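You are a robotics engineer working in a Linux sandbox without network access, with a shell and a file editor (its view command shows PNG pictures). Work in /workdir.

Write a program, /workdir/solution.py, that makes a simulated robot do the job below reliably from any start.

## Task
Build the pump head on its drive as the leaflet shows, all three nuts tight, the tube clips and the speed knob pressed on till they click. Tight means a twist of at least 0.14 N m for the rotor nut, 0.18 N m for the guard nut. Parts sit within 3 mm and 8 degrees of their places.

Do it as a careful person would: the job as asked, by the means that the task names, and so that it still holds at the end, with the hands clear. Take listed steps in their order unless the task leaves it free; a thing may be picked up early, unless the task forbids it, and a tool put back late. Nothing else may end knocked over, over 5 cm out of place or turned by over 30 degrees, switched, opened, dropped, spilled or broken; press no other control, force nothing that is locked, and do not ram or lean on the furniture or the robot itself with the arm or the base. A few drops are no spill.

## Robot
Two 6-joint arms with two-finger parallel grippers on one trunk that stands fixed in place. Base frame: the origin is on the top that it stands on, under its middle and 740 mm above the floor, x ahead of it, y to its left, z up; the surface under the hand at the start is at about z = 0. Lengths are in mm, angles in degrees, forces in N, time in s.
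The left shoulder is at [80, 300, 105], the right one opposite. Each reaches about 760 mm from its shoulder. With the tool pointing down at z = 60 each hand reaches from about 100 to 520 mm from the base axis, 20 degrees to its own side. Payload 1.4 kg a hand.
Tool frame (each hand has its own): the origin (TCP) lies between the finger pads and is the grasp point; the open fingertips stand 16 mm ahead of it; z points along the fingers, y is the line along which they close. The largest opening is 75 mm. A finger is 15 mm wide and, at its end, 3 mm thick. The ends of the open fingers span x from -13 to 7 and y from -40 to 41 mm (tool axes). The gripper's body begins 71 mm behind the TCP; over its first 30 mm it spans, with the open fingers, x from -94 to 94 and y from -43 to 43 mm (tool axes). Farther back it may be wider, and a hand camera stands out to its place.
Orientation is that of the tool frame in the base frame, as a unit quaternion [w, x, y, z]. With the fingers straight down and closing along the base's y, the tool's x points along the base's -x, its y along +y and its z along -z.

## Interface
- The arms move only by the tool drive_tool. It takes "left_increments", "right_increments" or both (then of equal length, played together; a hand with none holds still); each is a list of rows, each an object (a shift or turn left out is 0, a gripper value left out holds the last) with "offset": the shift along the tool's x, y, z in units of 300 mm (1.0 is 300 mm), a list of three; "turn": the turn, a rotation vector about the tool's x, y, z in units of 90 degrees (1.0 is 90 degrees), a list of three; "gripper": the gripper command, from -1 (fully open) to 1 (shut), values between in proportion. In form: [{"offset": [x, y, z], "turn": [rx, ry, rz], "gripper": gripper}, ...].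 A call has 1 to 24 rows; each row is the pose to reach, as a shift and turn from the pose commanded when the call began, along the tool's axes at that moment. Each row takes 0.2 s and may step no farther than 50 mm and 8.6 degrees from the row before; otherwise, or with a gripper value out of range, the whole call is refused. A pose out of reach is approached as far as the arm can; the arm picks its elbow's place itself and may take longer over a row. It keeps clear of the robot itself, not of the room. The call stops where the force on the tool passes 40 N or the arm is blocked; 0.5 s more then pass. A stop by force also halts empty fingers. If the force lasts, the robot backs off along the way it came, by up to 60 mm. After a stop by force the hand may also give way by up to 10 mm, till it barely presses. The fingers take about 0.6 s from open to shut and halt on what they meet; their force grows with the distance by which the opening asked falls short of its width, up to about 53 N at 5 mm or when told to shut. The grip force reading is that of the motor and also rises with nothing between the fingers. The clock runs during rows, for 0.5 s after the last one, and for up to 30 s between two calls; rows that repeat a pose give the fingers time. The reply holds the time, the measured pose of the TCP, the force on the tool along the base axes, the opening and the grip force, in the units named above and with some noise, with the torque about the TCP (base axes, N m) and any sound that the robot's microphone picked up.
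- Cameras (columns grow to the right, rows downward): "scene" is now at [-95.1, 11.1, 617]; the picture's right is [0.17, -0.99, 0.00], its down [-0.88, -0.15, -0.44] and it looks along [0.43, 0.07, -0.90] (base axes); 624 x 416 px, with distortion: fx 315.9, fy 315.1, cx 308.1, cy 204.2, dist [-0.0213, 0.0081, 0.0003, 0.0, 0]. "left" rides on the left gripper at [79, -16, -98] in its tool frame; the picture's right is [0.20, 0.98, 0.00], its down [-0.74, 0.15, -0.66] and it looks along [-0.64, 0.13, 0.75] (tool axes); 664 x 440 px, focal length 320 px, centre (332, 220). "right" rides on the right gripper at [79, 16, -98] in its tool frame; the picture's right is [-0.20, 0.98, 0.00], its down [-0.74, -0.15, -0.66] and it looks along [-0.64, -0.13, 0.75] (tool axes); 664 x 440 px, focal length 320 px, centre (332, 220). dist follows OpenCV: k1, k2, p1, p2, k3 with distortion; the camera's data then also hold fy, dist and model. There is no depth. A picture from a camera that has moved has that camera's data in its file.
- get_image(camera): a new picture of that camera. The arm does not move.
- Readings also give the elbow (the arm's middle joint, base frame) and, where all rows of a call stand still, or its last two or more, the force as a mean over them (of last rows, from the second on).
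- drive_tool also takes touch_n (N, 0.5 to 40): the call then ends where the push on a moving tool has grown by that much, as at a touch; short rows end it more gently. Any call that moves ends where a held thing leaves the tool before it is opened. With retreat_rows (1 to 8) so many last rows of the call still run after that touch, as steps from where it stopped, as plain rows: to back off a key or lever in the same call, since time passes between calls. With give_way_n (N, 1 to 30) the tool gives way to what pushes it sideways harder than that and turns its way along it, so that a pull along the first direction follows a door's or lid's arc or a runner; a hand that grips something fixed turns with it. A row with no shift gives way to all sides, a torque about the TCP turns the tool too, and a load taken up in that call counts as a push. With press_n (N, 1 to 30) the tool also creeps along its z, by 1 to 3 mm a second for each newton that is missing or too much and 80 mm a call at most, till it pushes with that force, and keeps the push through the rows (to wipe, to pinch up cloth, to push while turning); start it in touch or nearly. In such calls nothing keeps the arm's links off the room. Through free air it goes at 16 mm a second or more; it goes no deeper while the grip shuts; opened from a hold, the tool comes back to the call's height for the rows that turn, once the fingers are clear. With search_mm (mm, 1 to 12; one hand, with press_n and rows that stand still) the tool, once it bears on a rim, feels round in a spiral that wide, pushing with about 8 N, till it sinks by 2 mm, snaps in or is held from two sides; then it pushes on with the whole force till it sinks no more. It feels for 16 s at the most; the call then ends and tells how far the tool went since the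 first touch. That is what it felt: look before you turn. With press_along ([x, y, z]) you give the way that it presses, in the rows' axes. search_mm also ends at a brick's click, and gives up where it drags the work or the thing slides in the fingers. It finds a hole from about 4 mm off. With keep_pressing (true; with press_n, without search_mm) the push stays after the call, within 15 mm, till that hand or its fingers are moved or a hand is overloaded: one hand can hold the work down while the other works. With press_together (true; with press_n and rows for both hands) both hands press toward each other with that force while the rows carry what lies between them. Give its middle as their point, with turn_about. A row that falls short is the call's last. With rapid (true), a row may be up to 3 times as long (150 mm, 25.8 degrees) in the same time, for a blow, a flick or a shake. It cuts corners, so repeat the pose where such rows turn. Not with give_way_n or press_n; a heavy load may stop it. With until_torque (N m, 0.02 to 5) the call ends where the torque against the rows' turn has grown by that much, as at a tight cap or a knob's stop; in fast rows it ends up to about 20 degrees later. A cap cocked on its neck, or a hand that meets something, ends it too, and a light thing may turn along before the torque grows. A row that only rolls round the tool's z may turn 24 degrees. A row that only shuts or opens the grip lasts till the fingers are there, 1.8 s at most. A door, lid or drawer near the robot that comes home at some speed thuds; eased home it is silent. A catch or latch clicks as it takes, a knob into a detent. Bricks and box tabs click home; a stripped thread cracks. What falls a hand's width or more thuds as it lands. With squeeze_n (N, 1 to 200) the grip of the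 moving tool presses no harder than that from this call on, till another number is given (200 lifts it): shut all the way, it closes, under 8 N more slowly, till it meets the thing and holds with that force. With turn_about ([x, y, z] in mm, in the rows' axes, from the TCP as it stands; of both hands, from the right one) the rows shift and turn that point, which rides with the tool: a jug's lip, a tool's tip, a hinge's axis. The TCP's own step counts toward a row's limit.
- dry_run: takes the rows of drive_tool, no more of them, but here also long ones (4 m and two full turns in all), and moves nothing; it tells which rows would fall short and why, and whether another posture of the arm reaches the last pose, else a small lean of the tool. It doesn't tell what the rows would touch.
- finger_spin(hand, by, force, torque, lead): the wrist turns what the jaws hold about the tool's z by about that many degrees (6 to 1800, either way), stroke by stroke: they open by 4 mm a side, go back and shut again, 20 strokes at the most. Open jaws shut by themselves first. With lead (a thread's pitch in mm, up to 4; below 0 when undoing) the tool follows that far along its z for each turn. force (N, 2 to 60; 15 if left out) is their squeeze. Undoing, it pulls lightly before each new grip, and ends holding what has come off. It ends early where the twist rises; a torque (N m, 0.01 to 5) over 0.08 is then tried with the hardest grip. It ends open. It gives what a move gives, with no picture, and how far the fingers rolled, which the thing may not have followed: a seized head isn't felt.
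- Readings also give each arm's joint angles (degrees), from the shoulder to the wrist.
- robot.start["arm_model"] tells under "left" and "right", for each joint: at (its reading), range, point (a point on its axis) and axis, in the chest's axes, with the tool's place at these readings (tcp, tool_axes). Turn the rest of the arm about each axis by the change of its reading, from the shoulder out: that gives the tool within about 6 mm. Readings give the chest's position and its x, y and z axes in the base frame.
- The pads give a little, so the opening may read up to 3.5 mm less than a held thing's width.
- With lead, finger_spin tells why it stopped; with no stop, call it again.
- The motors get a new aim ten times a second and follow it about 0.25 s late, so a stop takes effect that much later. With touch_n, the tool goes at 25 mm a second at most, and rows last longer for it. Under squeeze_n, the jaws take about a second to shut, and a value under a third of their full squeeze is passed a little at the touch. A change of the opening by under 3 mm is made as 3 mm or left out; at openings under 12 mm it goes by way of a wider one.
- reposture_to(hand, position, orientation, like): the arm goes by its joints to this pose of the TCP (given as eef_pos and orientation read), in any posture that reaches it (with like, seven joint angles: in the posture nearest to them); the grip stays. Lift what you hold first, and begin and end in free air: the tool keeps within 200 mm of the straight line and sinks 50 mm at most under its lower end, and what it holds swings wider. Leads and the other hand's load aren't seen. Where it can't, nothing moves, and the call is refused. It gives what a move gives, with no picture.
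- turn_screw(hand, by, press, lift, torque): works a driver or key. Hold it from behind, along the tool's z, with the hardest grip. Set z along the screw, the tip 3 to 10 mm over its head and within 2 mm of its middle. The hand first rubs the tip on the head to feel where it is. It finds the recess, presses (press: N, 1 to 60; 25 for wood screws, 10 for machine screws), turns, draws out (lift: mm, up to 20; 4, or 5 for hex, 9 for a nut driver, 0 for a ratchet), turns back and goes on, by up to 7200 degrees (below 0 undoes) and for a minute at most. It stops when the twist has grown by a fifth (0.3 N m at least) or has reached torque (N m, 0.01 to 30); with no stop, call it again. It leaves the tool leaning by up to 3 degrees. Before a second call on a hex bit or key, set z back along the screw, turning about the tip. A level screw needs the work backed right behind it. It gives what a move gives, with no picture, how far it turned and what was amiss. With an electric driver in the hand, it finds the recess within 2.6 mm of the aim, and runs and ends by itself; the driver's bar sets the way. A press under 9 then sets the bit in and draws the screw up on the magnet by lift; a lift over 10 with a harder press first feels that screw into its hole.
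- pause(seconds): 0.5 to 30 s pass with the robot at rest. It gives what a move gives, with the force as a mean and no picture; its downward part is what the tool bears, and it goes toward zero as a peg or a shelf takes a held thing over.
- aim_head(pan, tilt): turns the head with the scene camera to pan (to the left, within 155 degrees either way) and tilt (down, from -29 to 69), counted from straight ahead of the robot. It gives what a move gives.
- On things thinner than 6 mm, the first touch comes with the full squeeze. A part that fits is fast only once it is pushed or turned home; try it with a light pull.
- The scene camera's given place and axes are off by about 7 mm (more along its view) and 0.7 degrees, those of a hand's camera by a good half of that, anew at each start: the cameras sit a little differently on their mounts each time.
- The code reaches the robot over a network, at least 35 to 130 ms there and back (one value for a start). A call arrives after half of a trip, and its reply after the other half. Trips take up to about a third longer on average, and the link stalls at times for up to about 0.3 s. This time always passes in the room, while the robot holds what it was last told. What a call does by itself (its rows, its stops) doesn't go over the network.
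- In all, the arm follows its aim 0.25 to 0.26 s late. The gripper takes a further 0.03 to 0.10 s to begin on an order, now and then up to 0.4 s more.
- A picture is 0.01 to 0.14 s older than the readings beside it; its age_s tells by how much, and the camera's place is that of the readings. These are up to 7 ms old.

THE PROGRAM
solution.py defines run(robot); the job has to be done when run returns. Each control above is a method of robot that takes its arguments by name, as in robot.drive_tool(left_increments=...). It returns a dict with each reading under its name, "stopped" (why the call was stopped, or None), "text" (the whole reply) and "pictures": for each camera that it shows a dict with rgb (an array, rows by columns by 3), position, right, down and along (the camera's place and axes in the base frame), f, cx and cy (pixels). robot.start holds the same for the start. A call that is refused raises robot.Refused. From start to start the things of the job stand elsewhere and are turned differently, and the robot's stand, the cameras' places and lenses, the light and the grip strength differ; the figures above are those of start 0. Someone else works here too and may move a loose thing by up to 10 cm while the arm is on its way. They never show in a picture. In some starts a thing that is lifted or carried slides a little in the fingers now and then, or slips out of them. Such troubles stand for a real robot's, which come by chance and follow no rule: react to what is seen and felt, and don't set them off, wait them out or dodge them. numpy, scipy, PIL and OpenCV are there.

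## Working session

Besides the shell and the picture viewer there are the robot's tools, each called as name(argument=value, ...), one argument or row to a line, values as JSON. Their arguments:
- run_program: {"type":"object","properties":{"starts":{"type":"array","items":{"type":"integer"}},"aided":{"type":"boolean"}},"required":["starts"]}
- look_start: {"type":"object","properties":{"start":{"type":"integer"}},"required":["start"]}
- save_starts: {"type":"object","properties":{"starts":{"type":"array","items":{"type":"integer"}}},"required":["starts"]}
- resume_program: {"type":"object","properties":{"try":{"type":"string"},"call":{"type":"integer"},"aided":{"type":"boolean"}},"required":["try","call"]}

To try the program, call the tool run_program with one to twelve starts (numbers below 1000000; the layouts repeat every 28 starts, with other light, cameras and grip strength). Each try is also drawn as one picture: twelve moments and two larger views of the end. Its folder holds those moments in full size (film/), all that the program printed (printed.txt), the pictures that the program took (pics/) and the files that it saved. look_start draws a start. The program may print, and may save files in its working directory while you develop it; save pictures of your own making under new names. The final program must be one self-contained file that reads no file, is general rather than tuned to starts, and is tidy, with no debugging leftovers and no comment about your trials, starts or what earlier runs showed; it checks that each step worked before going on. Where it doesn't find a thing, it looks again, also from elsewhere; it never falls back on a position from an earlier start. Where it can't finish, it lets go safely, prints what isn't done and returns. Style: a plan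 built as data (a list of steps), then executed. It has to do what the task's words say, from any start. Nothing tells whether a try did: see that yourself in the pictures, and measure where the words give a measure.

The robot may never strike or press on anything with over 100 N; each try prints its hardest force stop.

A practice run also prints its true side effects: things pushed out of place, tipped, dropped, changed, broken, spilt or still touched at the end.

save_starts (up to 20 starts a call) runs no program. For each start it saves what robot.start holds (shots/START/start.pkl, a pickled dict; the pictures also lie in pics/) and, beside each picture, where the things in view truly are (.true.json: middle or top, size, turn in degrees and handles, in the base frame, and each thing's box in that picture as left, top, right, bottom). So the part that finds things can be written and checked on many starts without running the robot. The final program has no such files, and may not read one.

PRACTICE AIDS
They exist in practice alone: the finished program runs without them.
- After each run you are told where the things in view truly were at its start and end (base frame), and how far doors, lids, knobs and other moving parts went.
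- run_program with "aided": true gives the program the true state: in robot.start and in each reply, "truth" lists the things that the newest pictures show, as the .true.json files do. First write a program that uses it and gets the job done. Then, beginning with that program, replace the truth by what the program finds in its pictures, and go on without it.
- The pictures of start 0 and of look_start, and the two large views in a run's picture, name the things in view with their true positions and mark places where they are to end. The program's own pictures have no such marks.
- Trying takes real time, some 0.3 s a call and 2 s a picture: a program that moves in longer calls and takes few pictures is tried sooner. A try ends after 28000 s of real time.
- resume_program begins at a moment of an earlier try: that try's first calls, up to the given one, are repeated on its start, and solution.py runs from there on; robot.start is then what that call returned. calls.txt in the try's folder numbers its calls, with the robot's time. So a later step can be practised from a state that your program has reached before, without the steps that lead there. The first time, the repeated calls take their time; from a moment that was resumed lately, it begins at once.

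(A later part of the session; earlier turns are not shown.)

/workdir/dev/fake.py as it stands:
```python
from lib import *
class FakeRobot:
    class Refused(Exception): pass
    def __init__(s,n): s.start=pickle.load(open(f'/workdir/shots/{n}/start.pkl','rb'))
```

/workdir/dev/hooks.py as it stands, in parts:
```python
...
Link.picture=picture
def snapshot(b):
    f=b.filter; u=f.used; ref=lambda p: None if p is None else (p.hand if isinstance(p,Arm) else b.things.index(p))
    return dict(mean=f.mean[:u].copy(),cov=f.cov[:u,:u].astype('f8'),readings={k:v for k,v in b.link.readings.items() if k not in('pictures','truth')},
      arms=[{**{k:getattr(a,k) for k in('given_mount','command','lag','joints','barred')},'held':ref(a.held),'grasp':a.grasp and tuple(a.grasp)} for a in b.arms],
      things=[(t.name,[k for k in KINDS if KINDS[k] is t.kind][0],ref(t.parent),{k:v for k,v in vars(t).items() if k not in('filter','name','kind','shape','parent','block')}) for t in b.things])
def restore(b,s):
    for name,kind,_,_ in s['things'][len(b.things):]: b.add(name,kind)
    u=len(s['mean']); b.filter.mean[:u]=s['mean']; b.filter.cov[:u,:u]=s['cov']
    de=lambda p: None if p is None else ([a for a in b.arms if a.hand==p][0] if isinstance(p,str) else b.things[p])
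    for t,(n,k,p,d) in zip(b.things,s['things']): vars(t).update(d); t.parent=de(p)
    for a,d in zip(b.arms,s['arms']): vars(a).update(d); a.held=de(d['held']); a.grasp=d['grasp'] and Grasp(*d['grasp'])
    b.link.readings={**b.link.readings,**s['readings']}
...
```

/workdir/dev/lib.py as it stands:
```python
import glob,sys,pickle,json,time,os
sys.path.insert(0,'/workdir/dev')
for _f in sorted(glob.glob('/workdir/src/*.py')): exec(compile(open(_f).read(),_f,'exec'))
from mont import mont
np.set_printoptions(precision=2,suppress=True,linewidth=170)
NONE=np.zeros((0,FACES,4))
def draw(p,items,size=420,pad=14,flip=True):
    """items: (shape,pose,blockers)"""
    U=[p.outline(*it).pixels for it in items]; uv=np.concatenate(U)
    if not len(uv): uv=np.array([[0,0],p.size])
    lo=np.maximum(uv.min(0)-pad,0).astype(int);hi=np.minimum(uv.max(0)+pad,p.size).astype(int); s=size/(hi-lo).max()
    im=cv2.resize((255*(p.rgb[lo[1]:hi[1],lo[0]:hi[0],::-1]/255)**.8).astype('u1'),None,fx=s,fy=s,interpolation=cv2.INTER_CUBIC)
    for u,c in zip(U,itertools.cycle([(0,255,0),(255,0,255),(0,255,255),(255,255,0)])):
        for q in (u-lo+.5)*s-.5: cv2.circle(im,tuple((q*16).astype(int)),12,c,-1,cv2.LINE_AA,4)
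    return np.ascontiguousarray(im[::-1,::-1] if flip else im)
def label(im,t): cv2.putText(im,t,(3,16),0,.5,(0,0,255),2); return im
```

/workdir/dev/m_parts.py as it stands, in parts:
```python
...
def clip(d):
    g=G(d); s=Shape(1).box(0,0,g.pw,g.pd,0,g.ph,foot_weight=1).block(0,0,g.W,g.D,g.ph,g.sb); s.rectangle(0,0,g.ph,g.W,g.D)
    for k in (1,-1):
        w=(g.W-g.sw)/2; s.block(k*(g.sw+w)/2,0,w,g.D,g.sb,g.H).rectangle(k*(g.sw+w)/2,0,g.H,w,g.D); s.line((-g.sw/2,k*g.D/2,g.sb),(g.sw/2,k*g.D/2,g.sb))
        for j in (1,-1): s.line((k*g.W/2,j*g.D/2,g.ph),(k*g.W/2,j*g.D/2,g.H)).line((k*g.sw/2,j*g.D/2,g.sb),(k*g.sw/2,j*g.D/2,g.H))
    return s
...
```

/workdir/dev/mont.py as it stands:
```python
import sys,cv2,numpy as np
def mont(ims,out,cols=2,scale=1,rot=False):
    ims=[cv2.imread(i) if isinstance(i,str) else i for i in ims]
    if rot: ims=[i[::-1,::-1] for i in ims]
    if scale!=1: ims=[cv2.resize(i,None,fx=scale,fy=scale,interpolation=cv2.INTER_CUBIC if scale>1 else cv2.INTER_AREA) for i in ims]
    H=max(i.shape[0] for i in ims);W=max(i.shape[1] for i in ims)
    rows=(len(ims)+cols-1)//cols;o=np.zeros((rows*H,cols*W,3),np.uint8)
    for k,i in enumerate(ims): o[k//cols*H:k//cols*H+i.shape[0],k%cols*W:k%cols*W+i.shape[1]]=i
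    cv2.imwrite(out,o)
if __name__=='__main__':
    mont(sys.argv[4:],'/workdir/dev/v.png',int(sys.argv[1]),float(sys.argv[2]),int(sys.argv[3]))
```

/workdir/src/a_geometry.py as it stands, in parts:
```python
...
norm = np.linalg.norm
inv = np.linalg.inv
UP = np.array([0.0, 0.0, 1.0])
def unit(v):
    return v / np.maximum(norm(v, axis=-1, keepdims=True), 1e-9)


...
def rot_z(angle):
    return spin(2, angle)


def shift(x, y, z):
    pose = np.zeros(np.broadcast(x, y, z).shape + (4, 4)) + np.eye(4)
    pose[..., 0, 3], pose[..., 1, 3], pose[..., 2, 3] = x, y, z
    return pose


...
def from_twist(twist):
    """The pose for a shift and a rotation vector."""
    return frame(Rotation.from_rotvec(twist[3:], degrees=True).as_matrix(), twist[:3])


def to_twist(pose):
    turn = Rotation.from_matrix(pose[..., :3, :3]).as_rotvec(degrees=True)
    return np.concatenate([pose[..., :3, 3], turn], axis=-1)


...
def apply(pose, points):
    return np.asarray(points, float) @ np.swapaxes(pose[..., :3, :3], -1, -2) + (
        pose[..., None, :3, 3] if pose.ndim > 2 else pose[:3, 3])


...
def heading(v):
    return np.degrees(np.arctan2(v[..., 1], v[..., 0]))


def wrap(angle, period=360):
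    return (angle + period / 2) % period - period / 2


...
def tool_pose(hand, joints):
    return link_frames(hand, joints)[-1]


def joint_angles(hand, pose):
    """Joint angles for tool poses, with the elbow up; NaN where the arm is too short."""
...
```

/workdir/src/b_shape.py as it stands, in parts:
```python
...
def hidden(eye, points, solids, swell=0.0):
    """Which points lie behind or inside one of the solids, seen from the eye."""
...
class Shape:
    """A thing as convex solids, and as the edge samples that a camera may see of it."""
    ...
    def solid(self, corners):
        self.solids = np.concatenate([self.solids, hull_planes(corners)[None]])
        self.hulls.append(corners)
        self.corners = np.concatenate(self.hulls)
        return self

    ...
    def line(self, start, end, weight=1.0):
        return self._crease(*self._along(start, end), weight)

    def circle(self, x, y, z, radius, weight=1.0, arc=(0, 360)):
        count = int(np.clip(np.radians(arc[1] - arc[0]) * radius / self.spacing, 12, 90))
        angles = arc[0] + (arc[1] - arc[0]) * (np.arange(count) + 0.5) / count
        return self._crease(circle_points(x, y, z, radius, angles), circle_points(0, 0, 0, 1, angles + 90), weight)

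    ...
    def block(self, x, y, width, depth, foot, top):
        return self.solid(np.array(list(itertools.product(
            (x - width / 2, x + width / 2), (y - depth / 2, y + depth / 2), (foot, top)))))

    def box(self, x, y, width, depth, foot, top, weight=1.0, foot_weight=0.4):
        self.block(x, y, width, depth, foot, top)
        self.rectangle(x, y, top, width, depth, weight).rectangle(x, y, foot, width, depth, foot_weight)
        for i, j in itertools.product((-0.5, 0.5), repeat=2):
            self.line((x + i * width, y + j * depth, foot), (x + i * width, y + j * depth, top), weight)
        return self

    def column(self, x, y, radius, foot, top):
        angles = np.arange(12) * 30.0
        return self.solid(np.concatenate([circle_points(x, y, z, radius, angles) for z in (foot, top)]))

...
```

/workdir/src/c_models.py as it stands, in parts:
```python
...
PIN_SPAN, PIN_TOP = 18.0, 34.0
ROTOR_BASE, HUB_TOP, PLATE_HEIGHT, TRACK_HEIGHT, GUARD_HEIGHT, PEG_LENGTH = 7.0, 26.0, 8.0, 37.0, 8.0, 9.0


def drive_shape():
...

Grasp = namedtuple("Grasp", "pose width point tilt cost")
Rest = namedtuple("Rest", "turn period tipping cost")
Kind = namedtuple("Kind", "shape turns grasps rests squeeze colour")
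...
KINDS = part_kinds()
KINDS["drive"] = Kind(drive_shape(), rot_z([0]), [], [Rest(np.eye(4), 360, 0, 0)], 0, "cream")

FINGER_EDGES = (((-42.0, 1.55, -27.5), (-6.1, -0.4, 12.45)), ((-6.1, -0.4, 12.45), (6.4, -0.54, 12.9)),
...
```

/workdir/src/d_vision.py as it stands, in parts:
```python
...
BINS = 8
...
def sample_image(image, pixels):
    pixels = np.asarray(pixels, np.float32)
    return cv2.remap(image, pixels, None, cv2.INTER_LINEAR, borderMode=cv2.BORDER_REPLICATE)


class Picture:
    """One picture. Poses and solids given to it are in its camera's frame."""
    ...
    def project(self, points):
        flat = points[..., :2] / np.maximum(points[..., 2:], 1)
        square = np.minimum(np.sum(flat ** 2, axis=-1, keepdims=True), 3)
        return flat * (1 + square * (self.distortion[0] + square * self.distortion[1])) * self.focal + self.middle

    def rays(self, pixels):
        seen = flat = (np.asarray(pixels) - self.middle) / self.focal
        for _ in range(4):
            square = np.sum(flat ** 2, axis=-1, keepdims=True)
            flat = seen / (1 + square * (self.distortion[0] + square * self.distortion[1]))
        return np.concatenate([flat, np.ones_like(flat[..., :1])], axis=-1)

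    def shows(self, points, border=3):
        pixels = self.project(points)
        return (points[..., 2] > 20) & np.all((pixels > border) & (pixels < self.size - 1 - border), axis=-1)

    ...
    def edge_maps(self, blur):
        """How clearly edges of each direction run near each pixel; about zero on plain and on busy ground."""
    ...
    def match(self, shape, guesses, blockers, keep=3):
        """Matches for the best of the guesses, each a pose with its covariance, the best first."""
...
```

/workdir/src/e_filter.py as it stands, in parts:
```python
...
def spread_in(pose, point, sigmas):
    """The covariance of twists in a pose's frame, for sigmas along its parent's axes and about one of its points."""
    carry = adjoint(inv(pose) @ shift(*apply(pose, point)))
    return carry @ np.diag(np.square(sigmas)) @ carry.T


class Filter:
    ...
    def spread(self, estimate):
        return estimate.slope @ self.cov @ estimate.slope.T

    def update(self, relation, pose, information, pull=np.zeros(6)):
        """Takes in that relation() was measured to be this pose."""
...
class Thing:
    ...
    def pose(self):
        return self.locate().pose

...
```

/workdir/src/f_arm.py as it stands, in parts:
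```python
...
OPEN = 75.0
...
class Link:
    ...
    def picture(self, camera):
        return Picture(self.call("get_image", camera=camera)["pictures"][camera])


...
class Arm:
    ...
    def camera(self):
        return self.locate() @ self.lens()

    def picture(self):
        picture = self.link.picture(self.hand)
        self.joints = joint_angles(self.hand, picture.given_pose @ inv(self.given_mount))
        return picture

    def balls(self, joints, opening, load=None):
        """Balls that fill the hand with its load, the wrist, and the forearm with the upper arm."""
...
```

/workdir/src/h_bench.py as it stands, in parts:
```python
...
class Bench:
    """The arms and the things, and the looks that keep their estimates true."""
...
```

View /workdir/dev/v.png

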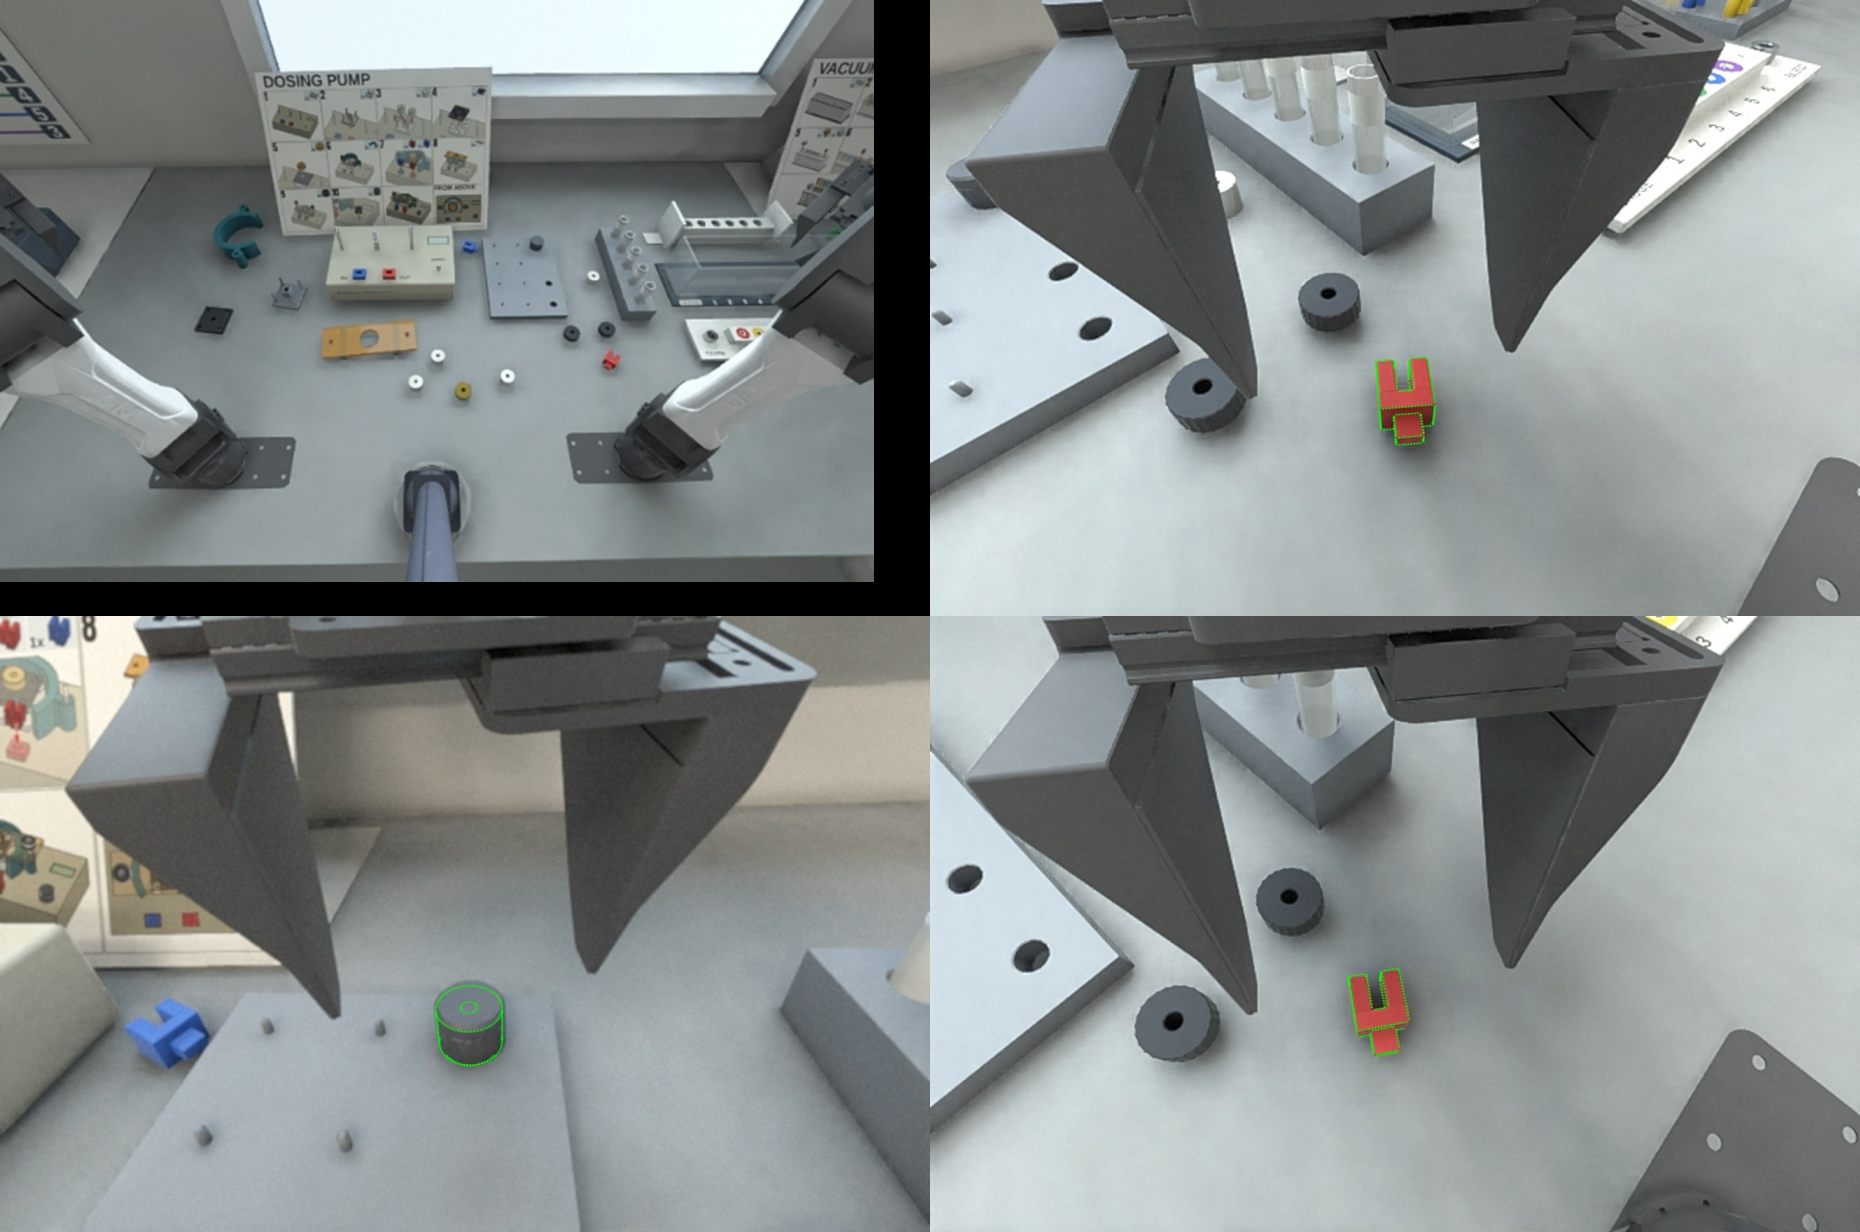

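```bash
cd /workdir; cat >> dev/lib.py <<'E'
class _R:
    class Refused(Exception): pass
    def __init__(s,n=1): s.start=pickle.load(open(f'/workdir/shots/{n}/start.pkl','rb'))
def _hooks():
    s=open('/workdir/dev/hooks.py').read(); exec(s[s.index('def snapshot'):s.index('_tm=')],globals())
_hooks()
def load(run,k):
    """bench, arm, picture, truth as they were when picture k of a run was taken"""
    cam,rgb,G,f,m,dist,snap,truth=pickle.load(open(glob.glob(f'/workdir/runs/{run}*/k{k:03d}.pkl')[0],'rb'))
    p=Picture(dict(rgb=rgb,f=f[0],fy=f[1],cx=m[0],cy=m[1],dist=dist,right=G[:3,0],down=G[:3,1],along=G[:3,2],position=G[:3,3]))
    b=Bench(_R()); restore(b,snap); arm=None
    if cam!='scene': arm=[a for a in b.arms if a.hand==cam][0]; arm.joints=joint_angles(cam,G@inv(arm.given_mount))
    return b,arm,p,truth
E
cat >> dev/hooks.py <<'E'
E
python - <<'E'
import sys; sys.path.insert(0,'dev')
from lib import *
import lib
KINDS['leaflet']=KINDS['drive']
def ray(C,p,uv): return C[:3,3],C[:3,:3]@p.rays(np.array(uv,float))
def onz(r,z): return r[0]+r[1]*(z-r[0][2])/r[1][2]
b,a,p,t=load('011_start57',12); C=a.camera().pose; print('drive',b.drive.pose[:3,3])
H=lambda u,v:ray(C,p,(663-(u-930)/1.4,439-v/1.4))
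f=onz(H(1363,253),0); g=onz(H(1432,212),0); print(f,g)
for z in (30,34,38,42): print(z,onz(H(1360,203),z),onz(H(1433,168),z))
print('board',onz(H(1176,338),14),onz(H(1179,351),0),onz(H(1095,328),14),onz(H(1063,271),14),onz(H(960,392),14),onz(H(942,321),14))
b,a,p,t=load('011_start57',1); C=p.given_pose
S=lambda u,v:ray(C,p,(u/1.4,v/1.4))
print('board',[onz(S(*q),14) for q in((484,239),(556,237),(567,316),(489,318))])
print('rack',[onz(S(*q),36) for q in((597,230),(616,227),(655,311),(633,313))])
bl,br=onz(S(283,236),0),onz(S(488,229),0); print(bl,br,norm(bl-br))
for z in (240,260,280,300): tl,tr=onz(S(254,72),z),onz(S(492,68),z); print(z,tl,tr,norm(tl-tr))
print('manifold',onz(S(670,303),0),onz(S(686,321),5),onz(S(700,360),5),onz(S(645,243),0),onz(S(673,201),70),'tray',onz(S(155,168),0),onz(S(0,428),0),onz(S(48,275),0),'wall',onz(S(500,165),0),onz(S(600,95),170))
E
```

```text
drive [404.52  67.83   0.  ]
[ 286.97 -342.5     0.  ] [ 288.12 -394.45    0.  ]
30 [ 288.35 -344.12   30.  ] [ 287.   -391.83   30.  ]
34 [ 283.74 -340.82   34.  ] [ 282.43 -387.03   34.  ]
38 [ 279.13 -337.51   38.  ] [ 277.86 -382.23   38.  ]
42 [ 274.52 -334.21   42.  ] [ 273.29 -377.43   42.  ]
board [ 284.27 -244.32   14.  ] [ 290.43 -242.88    0.  ] [ 311.81 -221.17   14.  ] [ 357.67 -220.95   14.  ] [ 313.41 -173.5    14.  ] [ 359.18 -173.58   14.  ]
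board [array([ 464.21, -104.36,   14.  ]), array([ 470.14, -250.4 ,   14.  ]), array([ 284.24, -237.36,   14.  ]), array([279.96, -99.79,  14.  ])]
rack [array([ 469.24, -326.12,   36.  ]), array([ 477.55, -366.11,   36.  ]), array([ 281.21, -382.35,   36.  ]), array([ 277.16, -343.18,   36.  ])]
[484.33 308.87   0.  ] [ 504.68 -117.16    0.  ] 426.5188054214414
240 [680.69 334.74 240.  ] [ 694.61 -112.68  240.  ] 447.6404677262154
260 [641.32 317.5  260.  ] [ 654.52 -106.87  260.  ] 424.5662168124929
280 [601.95 300.25 280.  ] [ 614.43 -101.05  280.  ] 401.4919658987704
300 [562.58 283.01 300.  ] [574.34 -95.23 300.  ] 378.417714985048
manifold [ 320.72 -439.      0.  ] [ 279.46 -451.45    5.  ] [ 204.13 -448.14    5.  ] [ 467.14 -436.65    0.  ] [ 516.47 -477.51   70.  ] tray [703.39 664.98   0.  ] [ 90.19 661.11   0.  ] [382.64 748.12   0.  ] wall [ 713.35 -162.34    0.  ] [ 725.77 -348.46  170.  ]
```

```bash
cd /workdir; cat > dev/t_col.py <<'E'
from lib import *
from scipy.optimize import least_squares
def scene(n):
    st=pickle.load(open(f'/workdir/shots/{n}/start.pkl','rb')); p=Picture(st['pictures']['scene'])
    T=json.load(open(f'/workdir/shots/{n}/pics/000_scene.true.json'))['things']
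    S=[t for t in T if t['name'] in('roller','rotor nut','guard nut','speed knob','rotor plate','blue tube clip','red tube clip') and t.get('box')]
    X=np.array([t['centre'] for t in S]); U=np.array([[(t['box'][0]+t['box'][2])/2,(t['box'][1]+t['box'][3])/2] for t in S])
    f=lambda w: np.r_[(p.project(apply(inv(p.given_pose@from_twist(w)),X))-U+.0).ravel(),w/[7,7,10,2,2,2]*.3]
    r=least_squares(f,np.zeros(6),loss='soft_l1'); return p,p.given_pose@from_twist(r.x),T,r
if __name__=='__main__':
    C={}
    for n in range(28):
        p,E,T,r=scene(n); D=to_twist(shift(-350,0,0)@E@inv(p.given_pose)@shift(350,0,0)); 
        if n<10: print(n,r.x,D,np.abs(r.fun).max().round(1))
        g=np.array(list(itertools.product(range(120,480,10),range(-300,420,10),[0]))); q=apply(inv(E),g); px=p.project(q[p.shows(q)])
        lg=np.log(p.rgb+3); bg=np.median(sample_image(lg,px[None])[0],axis=0)
        for t in T:
            if t['tilt']>20 and 'clip' not in t['name']: continue
            o={'roller':[(7,0,9),(-7,0,9),(0,7,9),(0,-7,9)],'rotor nut':[(8,0,8),(-8,0,8),(0,8,8),(0,-8,8)],'guard nut':[(8,0,8),(-8,0,8),(0,8,8),(0,-8,8)],'speed knob':[(5,0,10),(-5,0,10),(0,5,10),(0,-5,10)],
              'rotor plate':[(15,0,4),(-15,0,4),(0,15,4),(0,-15,4)],'pump drive':[(-90,30,-2),(40,-20,-2),(40,40,-2),(-80,-40,-2)],'rotor guard':[(40,0,4),(-40,0,4),(30,15,4),(-30,-15,4)],'tube track':[(0,36,18),(32,22,18),(-32,22,18)],'pump rotor':[(18,0,-10),(-18,0,-10),(0,18,-10),(0,-18,-10)],'peg board':[(23,0,3),(-23,0,3),(-23,46,3)]}.get(t['name'],[(0,0,6),(0,0,3),(0,0,0)])
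            q=apply(inv(E)@shift(*t['centre'])@rot_z(t['yaw']),o)
            if not p.shows(q).all(): continue
            c=np.median(sample_image(lg,p.project(q)[None])[0],axis=0)-bg
            C.setdefault(t['name'],[]).append([c.mean(),c[0]-c[2],c[1]-(c[0]+c[2])/2])
        C.setdefault('table',[]).append([bg.mean(),bg[0]-bg[2],bg[1]-(bg[0]+bg[2])/2])
    for k,v in C.items(): print(f'{k:16s}',len(v),*np.percentile(v,[50,10,90],axis=0))
E
cd dev; python t_col.py
```

```text
0 [-4.65  1.3   5.05  0.07  0.55  0.5 ] [ 1.35 -3.41 -4.12 -0.26 -0.12 -0.69] 3.3
1 [ 1.87  2.    5.12 -0.29 -0.15 -0.12] [-2.91  0.82 -7.62  0.13  0.28  0.17] 0.6
2 [ 7.66  6.18  7.4  -0.22 -0.66 -0.34] [ -2.58   0.66 -11.59   0.31   0.26   0.66] 1.3
3 [10.35 -1.55  0.26 -0.51 -0.25 -0.16] [-2.61 -7.6  -3.21  0.03  0.52  0.28] 0.8
4 [-2.72 -2.32 -3.46 -0.51  0.27 -0.7 ] [-3.93 -0.88  1.69 -0.68  0.35  0.49] 0.9
5 [ 6.93 -8.47 -8.48  0.38  0.1  -0.47] [ 5.66 -8.55 14.56 -0.37 -0.36  0.33] 3.0
6 [  1.18   5.72 -10.04   0.9    0.04   0.41] [-1.07 -1.52 10.82  0.36 -0.85 -0.35] 1.0
7 [  5.78   8.2  -11.85  -0.05  -0.07  -0.5 ] [-15.1   -2.91   4.35  -0.22   0.08   0.45] 0.8
8 [ -1.46 -11.64  22.63  -1.11  -0.01  -0.12] [ 11.02   1.75 -18.2   -0.1    1.1    0.1 ] 1.5
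9 [-11.07   1.88  -3.02   0.07   0.04  -0.52] [-4.63  9.18  2.81 -0.3  -0.17  0.4 ] 1.9
pump drive       28 [0.3  0.14 0.03] [0.24 0.1  0.02] [0.35 0.17 0.04]
pump rotor       28 [-0.1  -0.02 -0.01] [-0.31 -0.07 -0.02] [0.11 0.06 0.01]
rotor plate      26 [-0.92 -0.03 -0.01] [-1.13 -0.08 -0.02] [-0.23  0.06  0.  ]
tube track       28 [-0.7  -0.62  0.24] [-1.01 -0.81  0.16] [-0.57 -0.34  0.29]
rotor guard      28 [-0.06  0.48  0.02] [-0.3   0.29 -0.01] [0.08 0.68 0.07]
roller           107 [ 0.54  0.05 -0.  ] [ 0.33  0.01 -0.02] [0.67 0.09 0.01]
rotor nut        25 [-0.05  0.86  0.28] [-0.41  0.7   0.23] [0.25 1.02 0.34]
guard nut        53 [-0.75 -0.09 -0.  ] [-0.92 -0.15 -0.02] [-0.57 -0.06  0.01]
blue tube clip   27 [-0.28 -1.07 -0.06] [-0.77 -1.55 -0.09] [-0.02 -0.86  0.04]
red tube clip    27 [-0.78  1.13 -0.57] [-1.46  0.91 -0.95] [-0.32  2.06 -0.44]
speed knob       24 [-0.32 -0.12 -0.01] [-0.42 -0.13 -0.02] [-0.25 -0.09 -0.  ]
collection tube  22 [-0.05  0.08  0.  ] [-0.21  0.03 -0.01] [0.05 0.12 0.02]
table            28 [ 4.83 -0.05  0.02] [ 4.66 -0.14 -0.01] [5.08 0.01 0.04]
peg board        10 [ 0.05 -0.11 -0.  ] [ 0.01 -0.15 -0.02] [ 0.12 -0.09  0.01]
guard rest       1 [-0.06 -0.12 -0.01] [-0.06 -0.12 -0.01] [-0.06 -0.12 -0.01]
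```

```bash
cd /workdir; python - <<'E'
import sys; sys.path.insert(0,'dev')
from lib import *
from scipy.optimize import least_squares
for n in range(28):
    s=pickle.load(open(f'shots/{n}/start.pkl','rb')); 
    if norm(np.array(s['left_eef_pos'])-(395,297,120))>15 or norm(np.array(s['right_eef_pos'])-(395,-297,120))>15: print(n,s['left_eef_pos'],s['right_eef_pos'],s['left_joint angles'])
for q in ([50,2,-2,-25,0,0],[50,-35,25,-30,0,0],[50,-30,25,-35,0,0]): print(q,tool_pose('left',np.array(q,float))[:3,3])
KINDS['leaflet']=KINDS['drive']
for run in ('011_start57','011_start4','011_start60'):
  b,a,p,T=load(run,1)
  S=[t for t in T if t['name'] in('roller','rotor nut','guard nut','speed knob','rotor plate','blue tube clip','red tube clip') and t.get('box')]
  X=np.array([t['centre'] for t in S]); U=np.array([[(t['box'][0]+t['box'][2])/2,(t['box'][1]+t['box'][3])/2] for t in S])
  f=lambda w: np.r_[(p.project(apply(inv(p.given_pose@from_twist(w)),X))-U+.0).ravel(),w/[7,7,10,2,2,2]*.3]
  r=least_squares(f,np.zeros(6),loss='soft_l1'); print(r.x,np.abs(r.fun).max())
  L=pickle.load(open(f'runs/{run}/log.pkl','rb')); print([(l[0],l[2].get('time'),l[2].get('head pan, tilt')) for l in L[:5]])
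E
```

```text
7 [298.1, 243.0, 121.9] [397.9, -296.8, 121.4] [11.2, 3.6, 0.0, 101.6, 75.0, 89.7, 11.2]
10 [397.4, 296.6, 104.5] [397.2, -296.4, 122.1] [0.4, 25.1, 0.0, 78.6, 77.0, 89.7, 0.4]
[50, 2, -2, -25, 0, 0] [275.91 557.31 192.46]
[50, -35, 25, -30, 0, 0] [201.54 468.68 210.53]
[50, -30, 25, -35, 0, 0] [219.15 489.67 202.39]Traceback (most recent call last):
  File "<stdin>", line 14, in <module>
    return func(*args, **kwargs)
    vector_fun = VectorFunction(
        fun_wrapped,
    ...<6 lines>...
        workers=workers
    )
    self._update_fun()
    ~~~~~~~~~~~~~~~~^^
    self.f = self.fun_wrapped(xp_copy(self.x))
             ~~~~~~~~~~~~~~~~^^^^^^^^^^^^^^^^^
    return np.atleast_1d(self.fun(x))
                         ~~~~~~~~^^^
    return self.f(x, *self.args, **self.kwargs)
           ~~~~~~^^^^^^^^^^^^^^^^^^^^^^^^^^^^^^
  File "<stdin>", line 13, in <lambda>
  File "/workdir/src/a_geometry.py", line 87, in apply
    return np.asarray(points, float) @ np.swapaxes(pose[..., :3, :3], -1, -2) + (
           ~~~~~~~~~~~~~~~~~~~~~~~~~~^~~~~~~~~~~~~~~~~~~~~~~~~~~~~~~~~~~~~~~~
ValueError: matmul: Input operand 1 has a mismatch in its core dimension 0, with gufunc signature (n?,k),(k,m?)->(n?,m?) (size 3 is different from 0)
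```

```bash
cd /workdir; python - <<'E'
s=open('src/c_models.py').read()
s=s.replace('''Grasp = namedtuple(''','''def leaflet_shape():
    """The leaflet on its stand, and what is to be kept clear of behind it and at the bench's left end."""
    width, back, top = 420.0, 150.0, 260.0
    face = np.array([(0, -width / 2, 0), (0, width / 2, 0), (back, width / 2, top), (back, -width / 2, top)])
    shape = Shape(6.0).solid(np.concatenate([face, face[2:] * (1, 1, 0)]))
    for i in range(4):
        shape.line(face[i - 1], face[i])
    return shape


def board_shape():
    shape = Shape(3.0).box(0, 0, 136, 184, 0, BOARD_TOP)
    for x, y in itertools.product((-46, 0, 46), (-69, -23, 23, 69)):
        shape.column(x, y, 2.5, BOARD_TOP, BOARD_TOP + 7)
    return shape


def rack_shape():
    shape = Shape(3.0).box(0, 0, 46, 196, 0, 30).block(0, 0, 19, 171, 30, 80)
    for y in range(-76, 77, 38):
        shape.circle(0, y, 79, 7.5, 0.5).circle(0, y, 30, 8.5, 0.5)
    return shape


Grasp = namedtuple(''').replace('''    """The leaflet on its stand, and what is to be kept clear of behind it and at the bench's left end."""\n''','')
s=s.replace("= 7.0, 26.0, 8.0, 37.0, 8.0, 9.0\n","= 7.0, 26.0, 8.0, 37.0, 8.0, 9.0\nBOARD_TOP, GUARD_REST = 14.0, 10.0\n")
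s=s.replace('''KINDS["drive"] = Kind(drive_shape(), rot_z([0]), [], [Rest(np.eye(4), 360, 0, 0)], 0, "cream")
''','''KINDS.update({name: Kind(shape, None, [], [Rest(np.eye(4), period, 0, 0)], 0, colour) for name, shape, period, colour in (
    ("drive", drive_shape(), 360, "cream"), ("leaflet", leaflet_shape(), 360, "paper"),
    ("board", board_shape(), 180, "slate"), ("rack", rack_shape(), 180, "steel"))})
''')
open('src/c_models.py','w').write(s)
E
cat > src/da_survey.py <<'E'


# ---------------------------------------------------------------- searching the bench in a picture

# Colours as logarithms, less the bench top's: brightness, red over blue, green over both; then the brightness's spread.
COLOURS = {"bench": (0, 0, 0, 0.17), "cream": (0.3, 0.14, 0.03, 0.15), "paper": (0.3, 0.1, 0.01, 0.3),
           "slate": (0.05, -0.11, 0, 0.15), "steel": (-0.15, -0.04, 0, 0.3), "grey": (-0.42, -0.12, -0.01, 0.14),
           "black": (-0.9, -0.08, 0, 0.22), "white": (0.52, 0.05, 0, 0.19), "teal": (-0.75, -0.62, 0.24, 0.35),
           "orange": (-0.05, 0.5, 0.02, 0.25), "brass": (-0.15, 0.86, 0.28, 0.4), "blue": (-0.35, -1.1, -0.05, 0.45),
           "red": (-0.75, 1.25, -0.6, 0.5)}
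TINTS = np.array([[1 / 3, 1, -0.5], [1 / 3, 0, 1], [1 / 3, -1, -0.5]], np.float32)
CELL = 3.0
GRID = np.stack(np.meshgrid(np.arange(0, 660, CELL), np.arange(-600, 600, CELL), [0], indexing="ij"), axis=-1)[:, :, 0]


def likeness(tints, colour):
    *mean, spread = COLOURS[colour]
    hue = 0.045 + 0.32 * np.hypot(*mean[1:]) + 0.04 * abs(mean[0])
    return np.exp(-0.5 * np.sum(np.square((tints - np.float32(mean)) / np.float32([spread, hue, 0.7 * hue])), axis=-1))


def disc_mean(layer, outer, inner=-1.0):
    steps = np.arange(-int(outer / CELL), int(outer / CELL) + 1) * CELL
    radii = np.hypot(steps[:, None], steps)
    kernel = np.float32((radii <= outer) & (radii > inner))
    return cv2.filter2D(np.float32(layer), -1, kernel / kernel.sum())


def peaks(scores, apart, count):
    """The cells of the best scores that lie well apart."""
    scores, cells = scores.copy(), []
    for _ in range(count):
        cells.append(np.unravel_index(scores.argmax(), scores.shape))
        scores[norm(GRID - GRID[cells[-1]], axis=-1) < apart] = -1
    return cells


class TopView:
    """A picture laid over a grid of the bench, less what is covered by things that are known."""

    def __init__(self, picture, eye):
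        self.picture, self.eye = picture, eye
        self.free = np.ones(picture.rgb.shape[:2], np.uint8)
        self.tints = np.log(picture.rgb + 3) @ TINTS
        self._pixels, self._edges = {}, {}

    def cover(self, shape, pose):
        for hull in shape.hulls:
            corners = apply(inv(self.eye) @ pose, hull)
            ahead, behind = corners[corners[:, 2] > 10], corners[corners[:, 2] <= 10]
            cuts = [a + (b - a) * (a[2] - 10) / (a[2] - b[2]) for a in ahead for b in behind]
            if len(ahead):
                pixels = np.clip(self.picture.project(np.array([*ahead, *cuts])), -2e4, 2e4)
                cv2.fillConvexPoly(self.free, cv2.convexHull(pixels.round().astype(np.int32)), 0)

    def cover_balls(self, balls):
        centres = apply(inv(self.eye), balls[:, :3])
        for centre, radius in zip(centres, balls[:, 3]):
            if centre[2] > radius + 20:
                cv2.circle(self.free, self.picture.project(centre).astype(int).tolist(),
                           int(self.picture.focal[0] * radius * norm(centre) / centre[2] ** 2), 0, -1)

    def pixels(self, height):
        if height not in self._pixels:
            points = apply(inv(self.eye), GRID + height * UP)
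            self._pixels[height] = np.float32(self.picture.project(points)), self.picture.shows(points)
        return self._pixels[height]

    def in_sight(self, height):
        pixels, shown = self.pixels(height)
        return shown & (sample_image(self.free, pixels) > 0)

    def balance(self):
        """Takes the bench top's colour out of the tints."""
        near = self.in_sight(0) & (norm(GRID - (260, 0, 0), axis=-1) < 380)
        if near.any():
            self.tints -= np.median(self.layer(0)[near], axis=0)
        return self

    def layer(self, height):
        return sample_image(self.tints, self.pixels(height)[0])

    def spots(self, kind, count):
        """Scores and centres of the spots on the bench that have a small thing's colour and size."""
        seen, tints = self.in_sight(15), self.layer(15)
        plain = np.float32(seen * likeness(tints / 1.6, "bench"))
        ground = cv2.GaussianBlur(tints * plain[..., None], (0, 0), 8) / (cv2.GaussianBlur(plain, (0, 0), 8)[..., None] + 1e-3)
        alike, bare = seen * likeness(tints - ground, kind.colour), likeness(tints - ground, "bench")
        around = disc_mean(seen, 27, 19) + 0.05
        scores = (disc_mean(alike, 9) * np.clip(1 - 1.5 * disc_mean(alike, 27, 19) / around, 0, 1)
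                  * np.minimum(2 * disc_mean(seen * bare, 27, 19) / around, 1))
        return [(scores[cell], GRID[cell] + 15 * UP) for cell in peaks(scores, 20, count)]

    def edges(self, height, tangent):
        """How clearly edges with a tangent run through each cell."""
        key = (height, *tangent)
        if key not in self._edges:
            pixels, shown = self.pixels(height)
            step = self.picture.project(apply(inv(self.eye), GRID[2::4, 2::4] + height * UP + unit(tangent))) - pixels[2::4, 2::4]
            bins = np.round(heading(step) * BINS / 180 + BINS / 2).astype(int).repeat(4, axis=0).repeat(4, axis=1) % BINS
            columns, rows = np.moveaxis(np.where(shown[..., None], pixels + 0.5, 0).astype(int), -1, 0)
            self._edges[key] = self.picture.edge_maps(1.5)[bins, rows, columns]
        return self._edges[key]

    def sweep(self, kind, foot, count):
        """Scores and poses at which a large thing's upper edges and colour are found."""
        shape, high = kind.shape, np.array([0, 0, 1e4])
        points, tangents, weights = shape.edges(high)
        chosen = np.flatnonzero((weights > 0.45) & (np.abs(tangents[:, 2]) < 0.9) & ~hidden(high, points, shape.solids, -0.25))
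        chosen = chosen[::len(chosen) // 45 + 1]
        points, tangents, faces = points[chosen], tangents[chosen], top_points(shape, 20)
        heights = [(np.round((some[:, 2] + foot) / step) * step).tolist() for some, step in ((points, 4), (faces, 20))]
        sight = {height: self.in_sight(height) for height in heights[0]}
        alike = {height: self.in_sight(height) * likeness(self.layer(height), kind.colour) for height in heights[1]}
        best, yaws = np.zeros(GRID.shape[:2], np.float32), np.zeros(GRID.shape[:2])
        for yaw in np.arange(0, kind.rests[0].period, 500 / shape.radius):
            turned = np.round(2 * apply(rot_z(yaw), tangents)) + 0.0
            on_edges = gather([self.edges(height, tangent) * sight[height] for height, tangent in zip(heights[0], turned)],
                              apply(rot_z(yaw), points))
            scores = on_edges * (0.3 + gather([alike[height] for height in heights[1]], apply(rot_z(yaw), faces)))
            yaws[scores > best] = yaw
            best = np.maximum(best, scores)
        return [(best[cell], shift(*GRID[cell][:2], foot) @ rot_z(yaws[cell])) for cell in peaks(best, 20, count)]


def gather(layers, offsets):
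    """For each cell the mean of the layers, each read at its offset from that cell."""
    total = np.zeros(GRID.shape[:2], np.float32)
    for layer, (i, j) in zip(layers, np.round(offsets[:, :2] / CELL).astype(int)):
        total[max(-i, 0):-i if i > 0 else None, max(-j, 0):-j if j > 0 else None] += layer[
            max(i, 0):i if i < 0 else None, max(j, 0):j if j < 0 else None]
    return total / len(layers)


def top_points(shape, count):
    """Points spread over the faces of a shape that show from above."""
    low, high = shape.corners.min(axis=0), shape.corners.max(axis=0)
    points = np.random.default_rng(0).uniform(low, high, (12 * count, 3)) * (1, 1, 0) + (high[2] + 1) * UP
    normals, depths = shape.solids[..., 2:3], -(shape.solids[..., :3] @ points.T + shape.solids[..., 3:] + 0.0)
    with np.errstate(divide="ignore", invalid="ignore"):
        drops = -depths / np.where(np.abs(normals) < 1e-6, 1e-9, normals)
    enter = np.where(normals > -1e-6, drops, -np.inf).max(axis=1)
    leave = np.where(normals <= -1e-6, drops, np.inf).min(axis=1)
    drop = np.where(enter < leave, enter, np.inf).min(axis=0)
    return (points - drop[:, None].clip(0, 1e4) * UP)[drop < 1e3][:count]
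E
cat > dev/t_sv.py <<'E'
from fake import *
from t_col import scene
N={'pump drive':'drive','pump rotor':'rotor','rotor plate':'plate','roller':'roller','rotor nut':'brass nut','guard nut':'black nut','tube track':'track','rotor guard':'guard','speed knob':'knob','blue tube clip':'blue clip','red tube clip':'red clip','peg board':'board'}
ims=[]
for n in map(int,sys.argv[1:]):
    p,E,T,r=scene(n); b=Bench(FakeRobot(n)); v=TopView(p,E)
    for a in b.arms: v.cover_balls(np.concatenate(a.balls(a.joints,OPEN)))
    v.balance(); items=[]; out=[]
    for k in ('drive','leaflet','board','rack','guard','track','plate','rotor'):
        t0=time.time(); K=KINDS[k]; L=v.sweep(K,10 if k=='guard' else 0,3); t1=time.time()
        G=[(inv(E)@P@f,spread_in(P@f,K.shape.centre,(5,5,1,.3,.3,200/K.shape.radius))) for _,P in L for f in (rot_z([0,180]) if k=='drive' else [np.eye(4)])]
        M=p.match(K.shape,G,NONE,4); P=E@M[0][0].pose
        tr=[t for t in T if N.get(t['name'])==k]; c=apply(P,K.shape.centre)
        out.append(f"{k} {L[0][0]:.2f}/{L[1][0]:.2f} q{M[0][0].quality:.2f} "+(f"e{norm(c[:2]-tr[0]['centre'][:2]):.0f},{wrap(heading(P[:3,0])-tr[0]['yaw'],K.rests[0].period):.0f}" if tr else f"({P[0,3]:.0f},{P[1,3]:.0f},{heading(P[:3,0]):.0f})")+(f' t{t1-t0:.1f}' if n==1 else ''))
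        items.append((K.shape,inv(E)@P,NONE))
        if k!='board': v.cover(K.shape,P)
    print(n,' | '.join(out)); ims.append(label(draw(p,items,900,flip=False),str(n)))
mont(ims[:4],'/workdir/dev/v.png',2)
E
cd dev; python t_sv.py 1 7 10 21
```

```text
1 drive 0.27/0.14 q0.66 e2,0 t0.9 | leaflet 0.13/0.12 q0.58 (531,89,-1) t1.7 | board 0.26/0.23 q0.70 (385,-175,90) t0.3 | rack 0.15/0.15 q0.54 (306,-202,-0) t0.4 | guard 0.16/0.07 q0.63 e2,0 t0.4 | track 0.06/0.05 q0.60 e4,-0 t0.6 | plate 0.11/0.10 q0.66 e3,-0 t0.2 | rotor 0.17/0.13 q0.31 e347,10 t0.2
7 drive 0.25/0.12 q0.68 e2,-0 | leaflet 0.18/0.13 q0.67 (469,47,43) | board 0.20/0.15 q0.66 e3,-0 | rack 0.14/0.12 q0.48 (498,-162,137) | guard 0.10/0.04 q0.68 e1,0 | track 0.11/0.04 q0.69 e2,0 | plate 0.23/0.10 q0.76 e1,1 | rotor 0.08/0.08 q0.53 e2,2
10 drive 0.27/0.13 q0.69 e2,0 | leaflet 0.18/0.15 q0.62 (533,35,0) | board 0.18/0.15 q0.73 (389,-182,89) | rack 0.14/0.13 q0.52 (309,-209,-1) | guard 0.15/0.06 q0.80 e1,1 | track 0.04/0.02 q0.28 e689,170 | plate 0.06/0.05 q0.69 e2,1 | rotor 0.10/0.09 q0.33 e338,11
21 drive 0.20/0.10 q0.59 e2,0 | leaflet 0.24/0.13 q0.65 (509,80,-0) | board 0.25/0.18 q0.78 (386,-174,90) | rack 0.15/0.13 q0.55 (382,-126,91) | guard 0.17/0.06 q0.67 e1,0 | track 0.05/0.03 q0.36 e2,15 | plate 0.08/0.07 q0.47 (51,-223,-0) | rotor 0.12/0.10 q0.33 e719,-8/workdir/src/b_shape.py:116: RuntimeWarning: divide by zero encountered in divide
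  sine = np.minimum(radii / norm(toward, axis=1, keepdims=True), 1)
```

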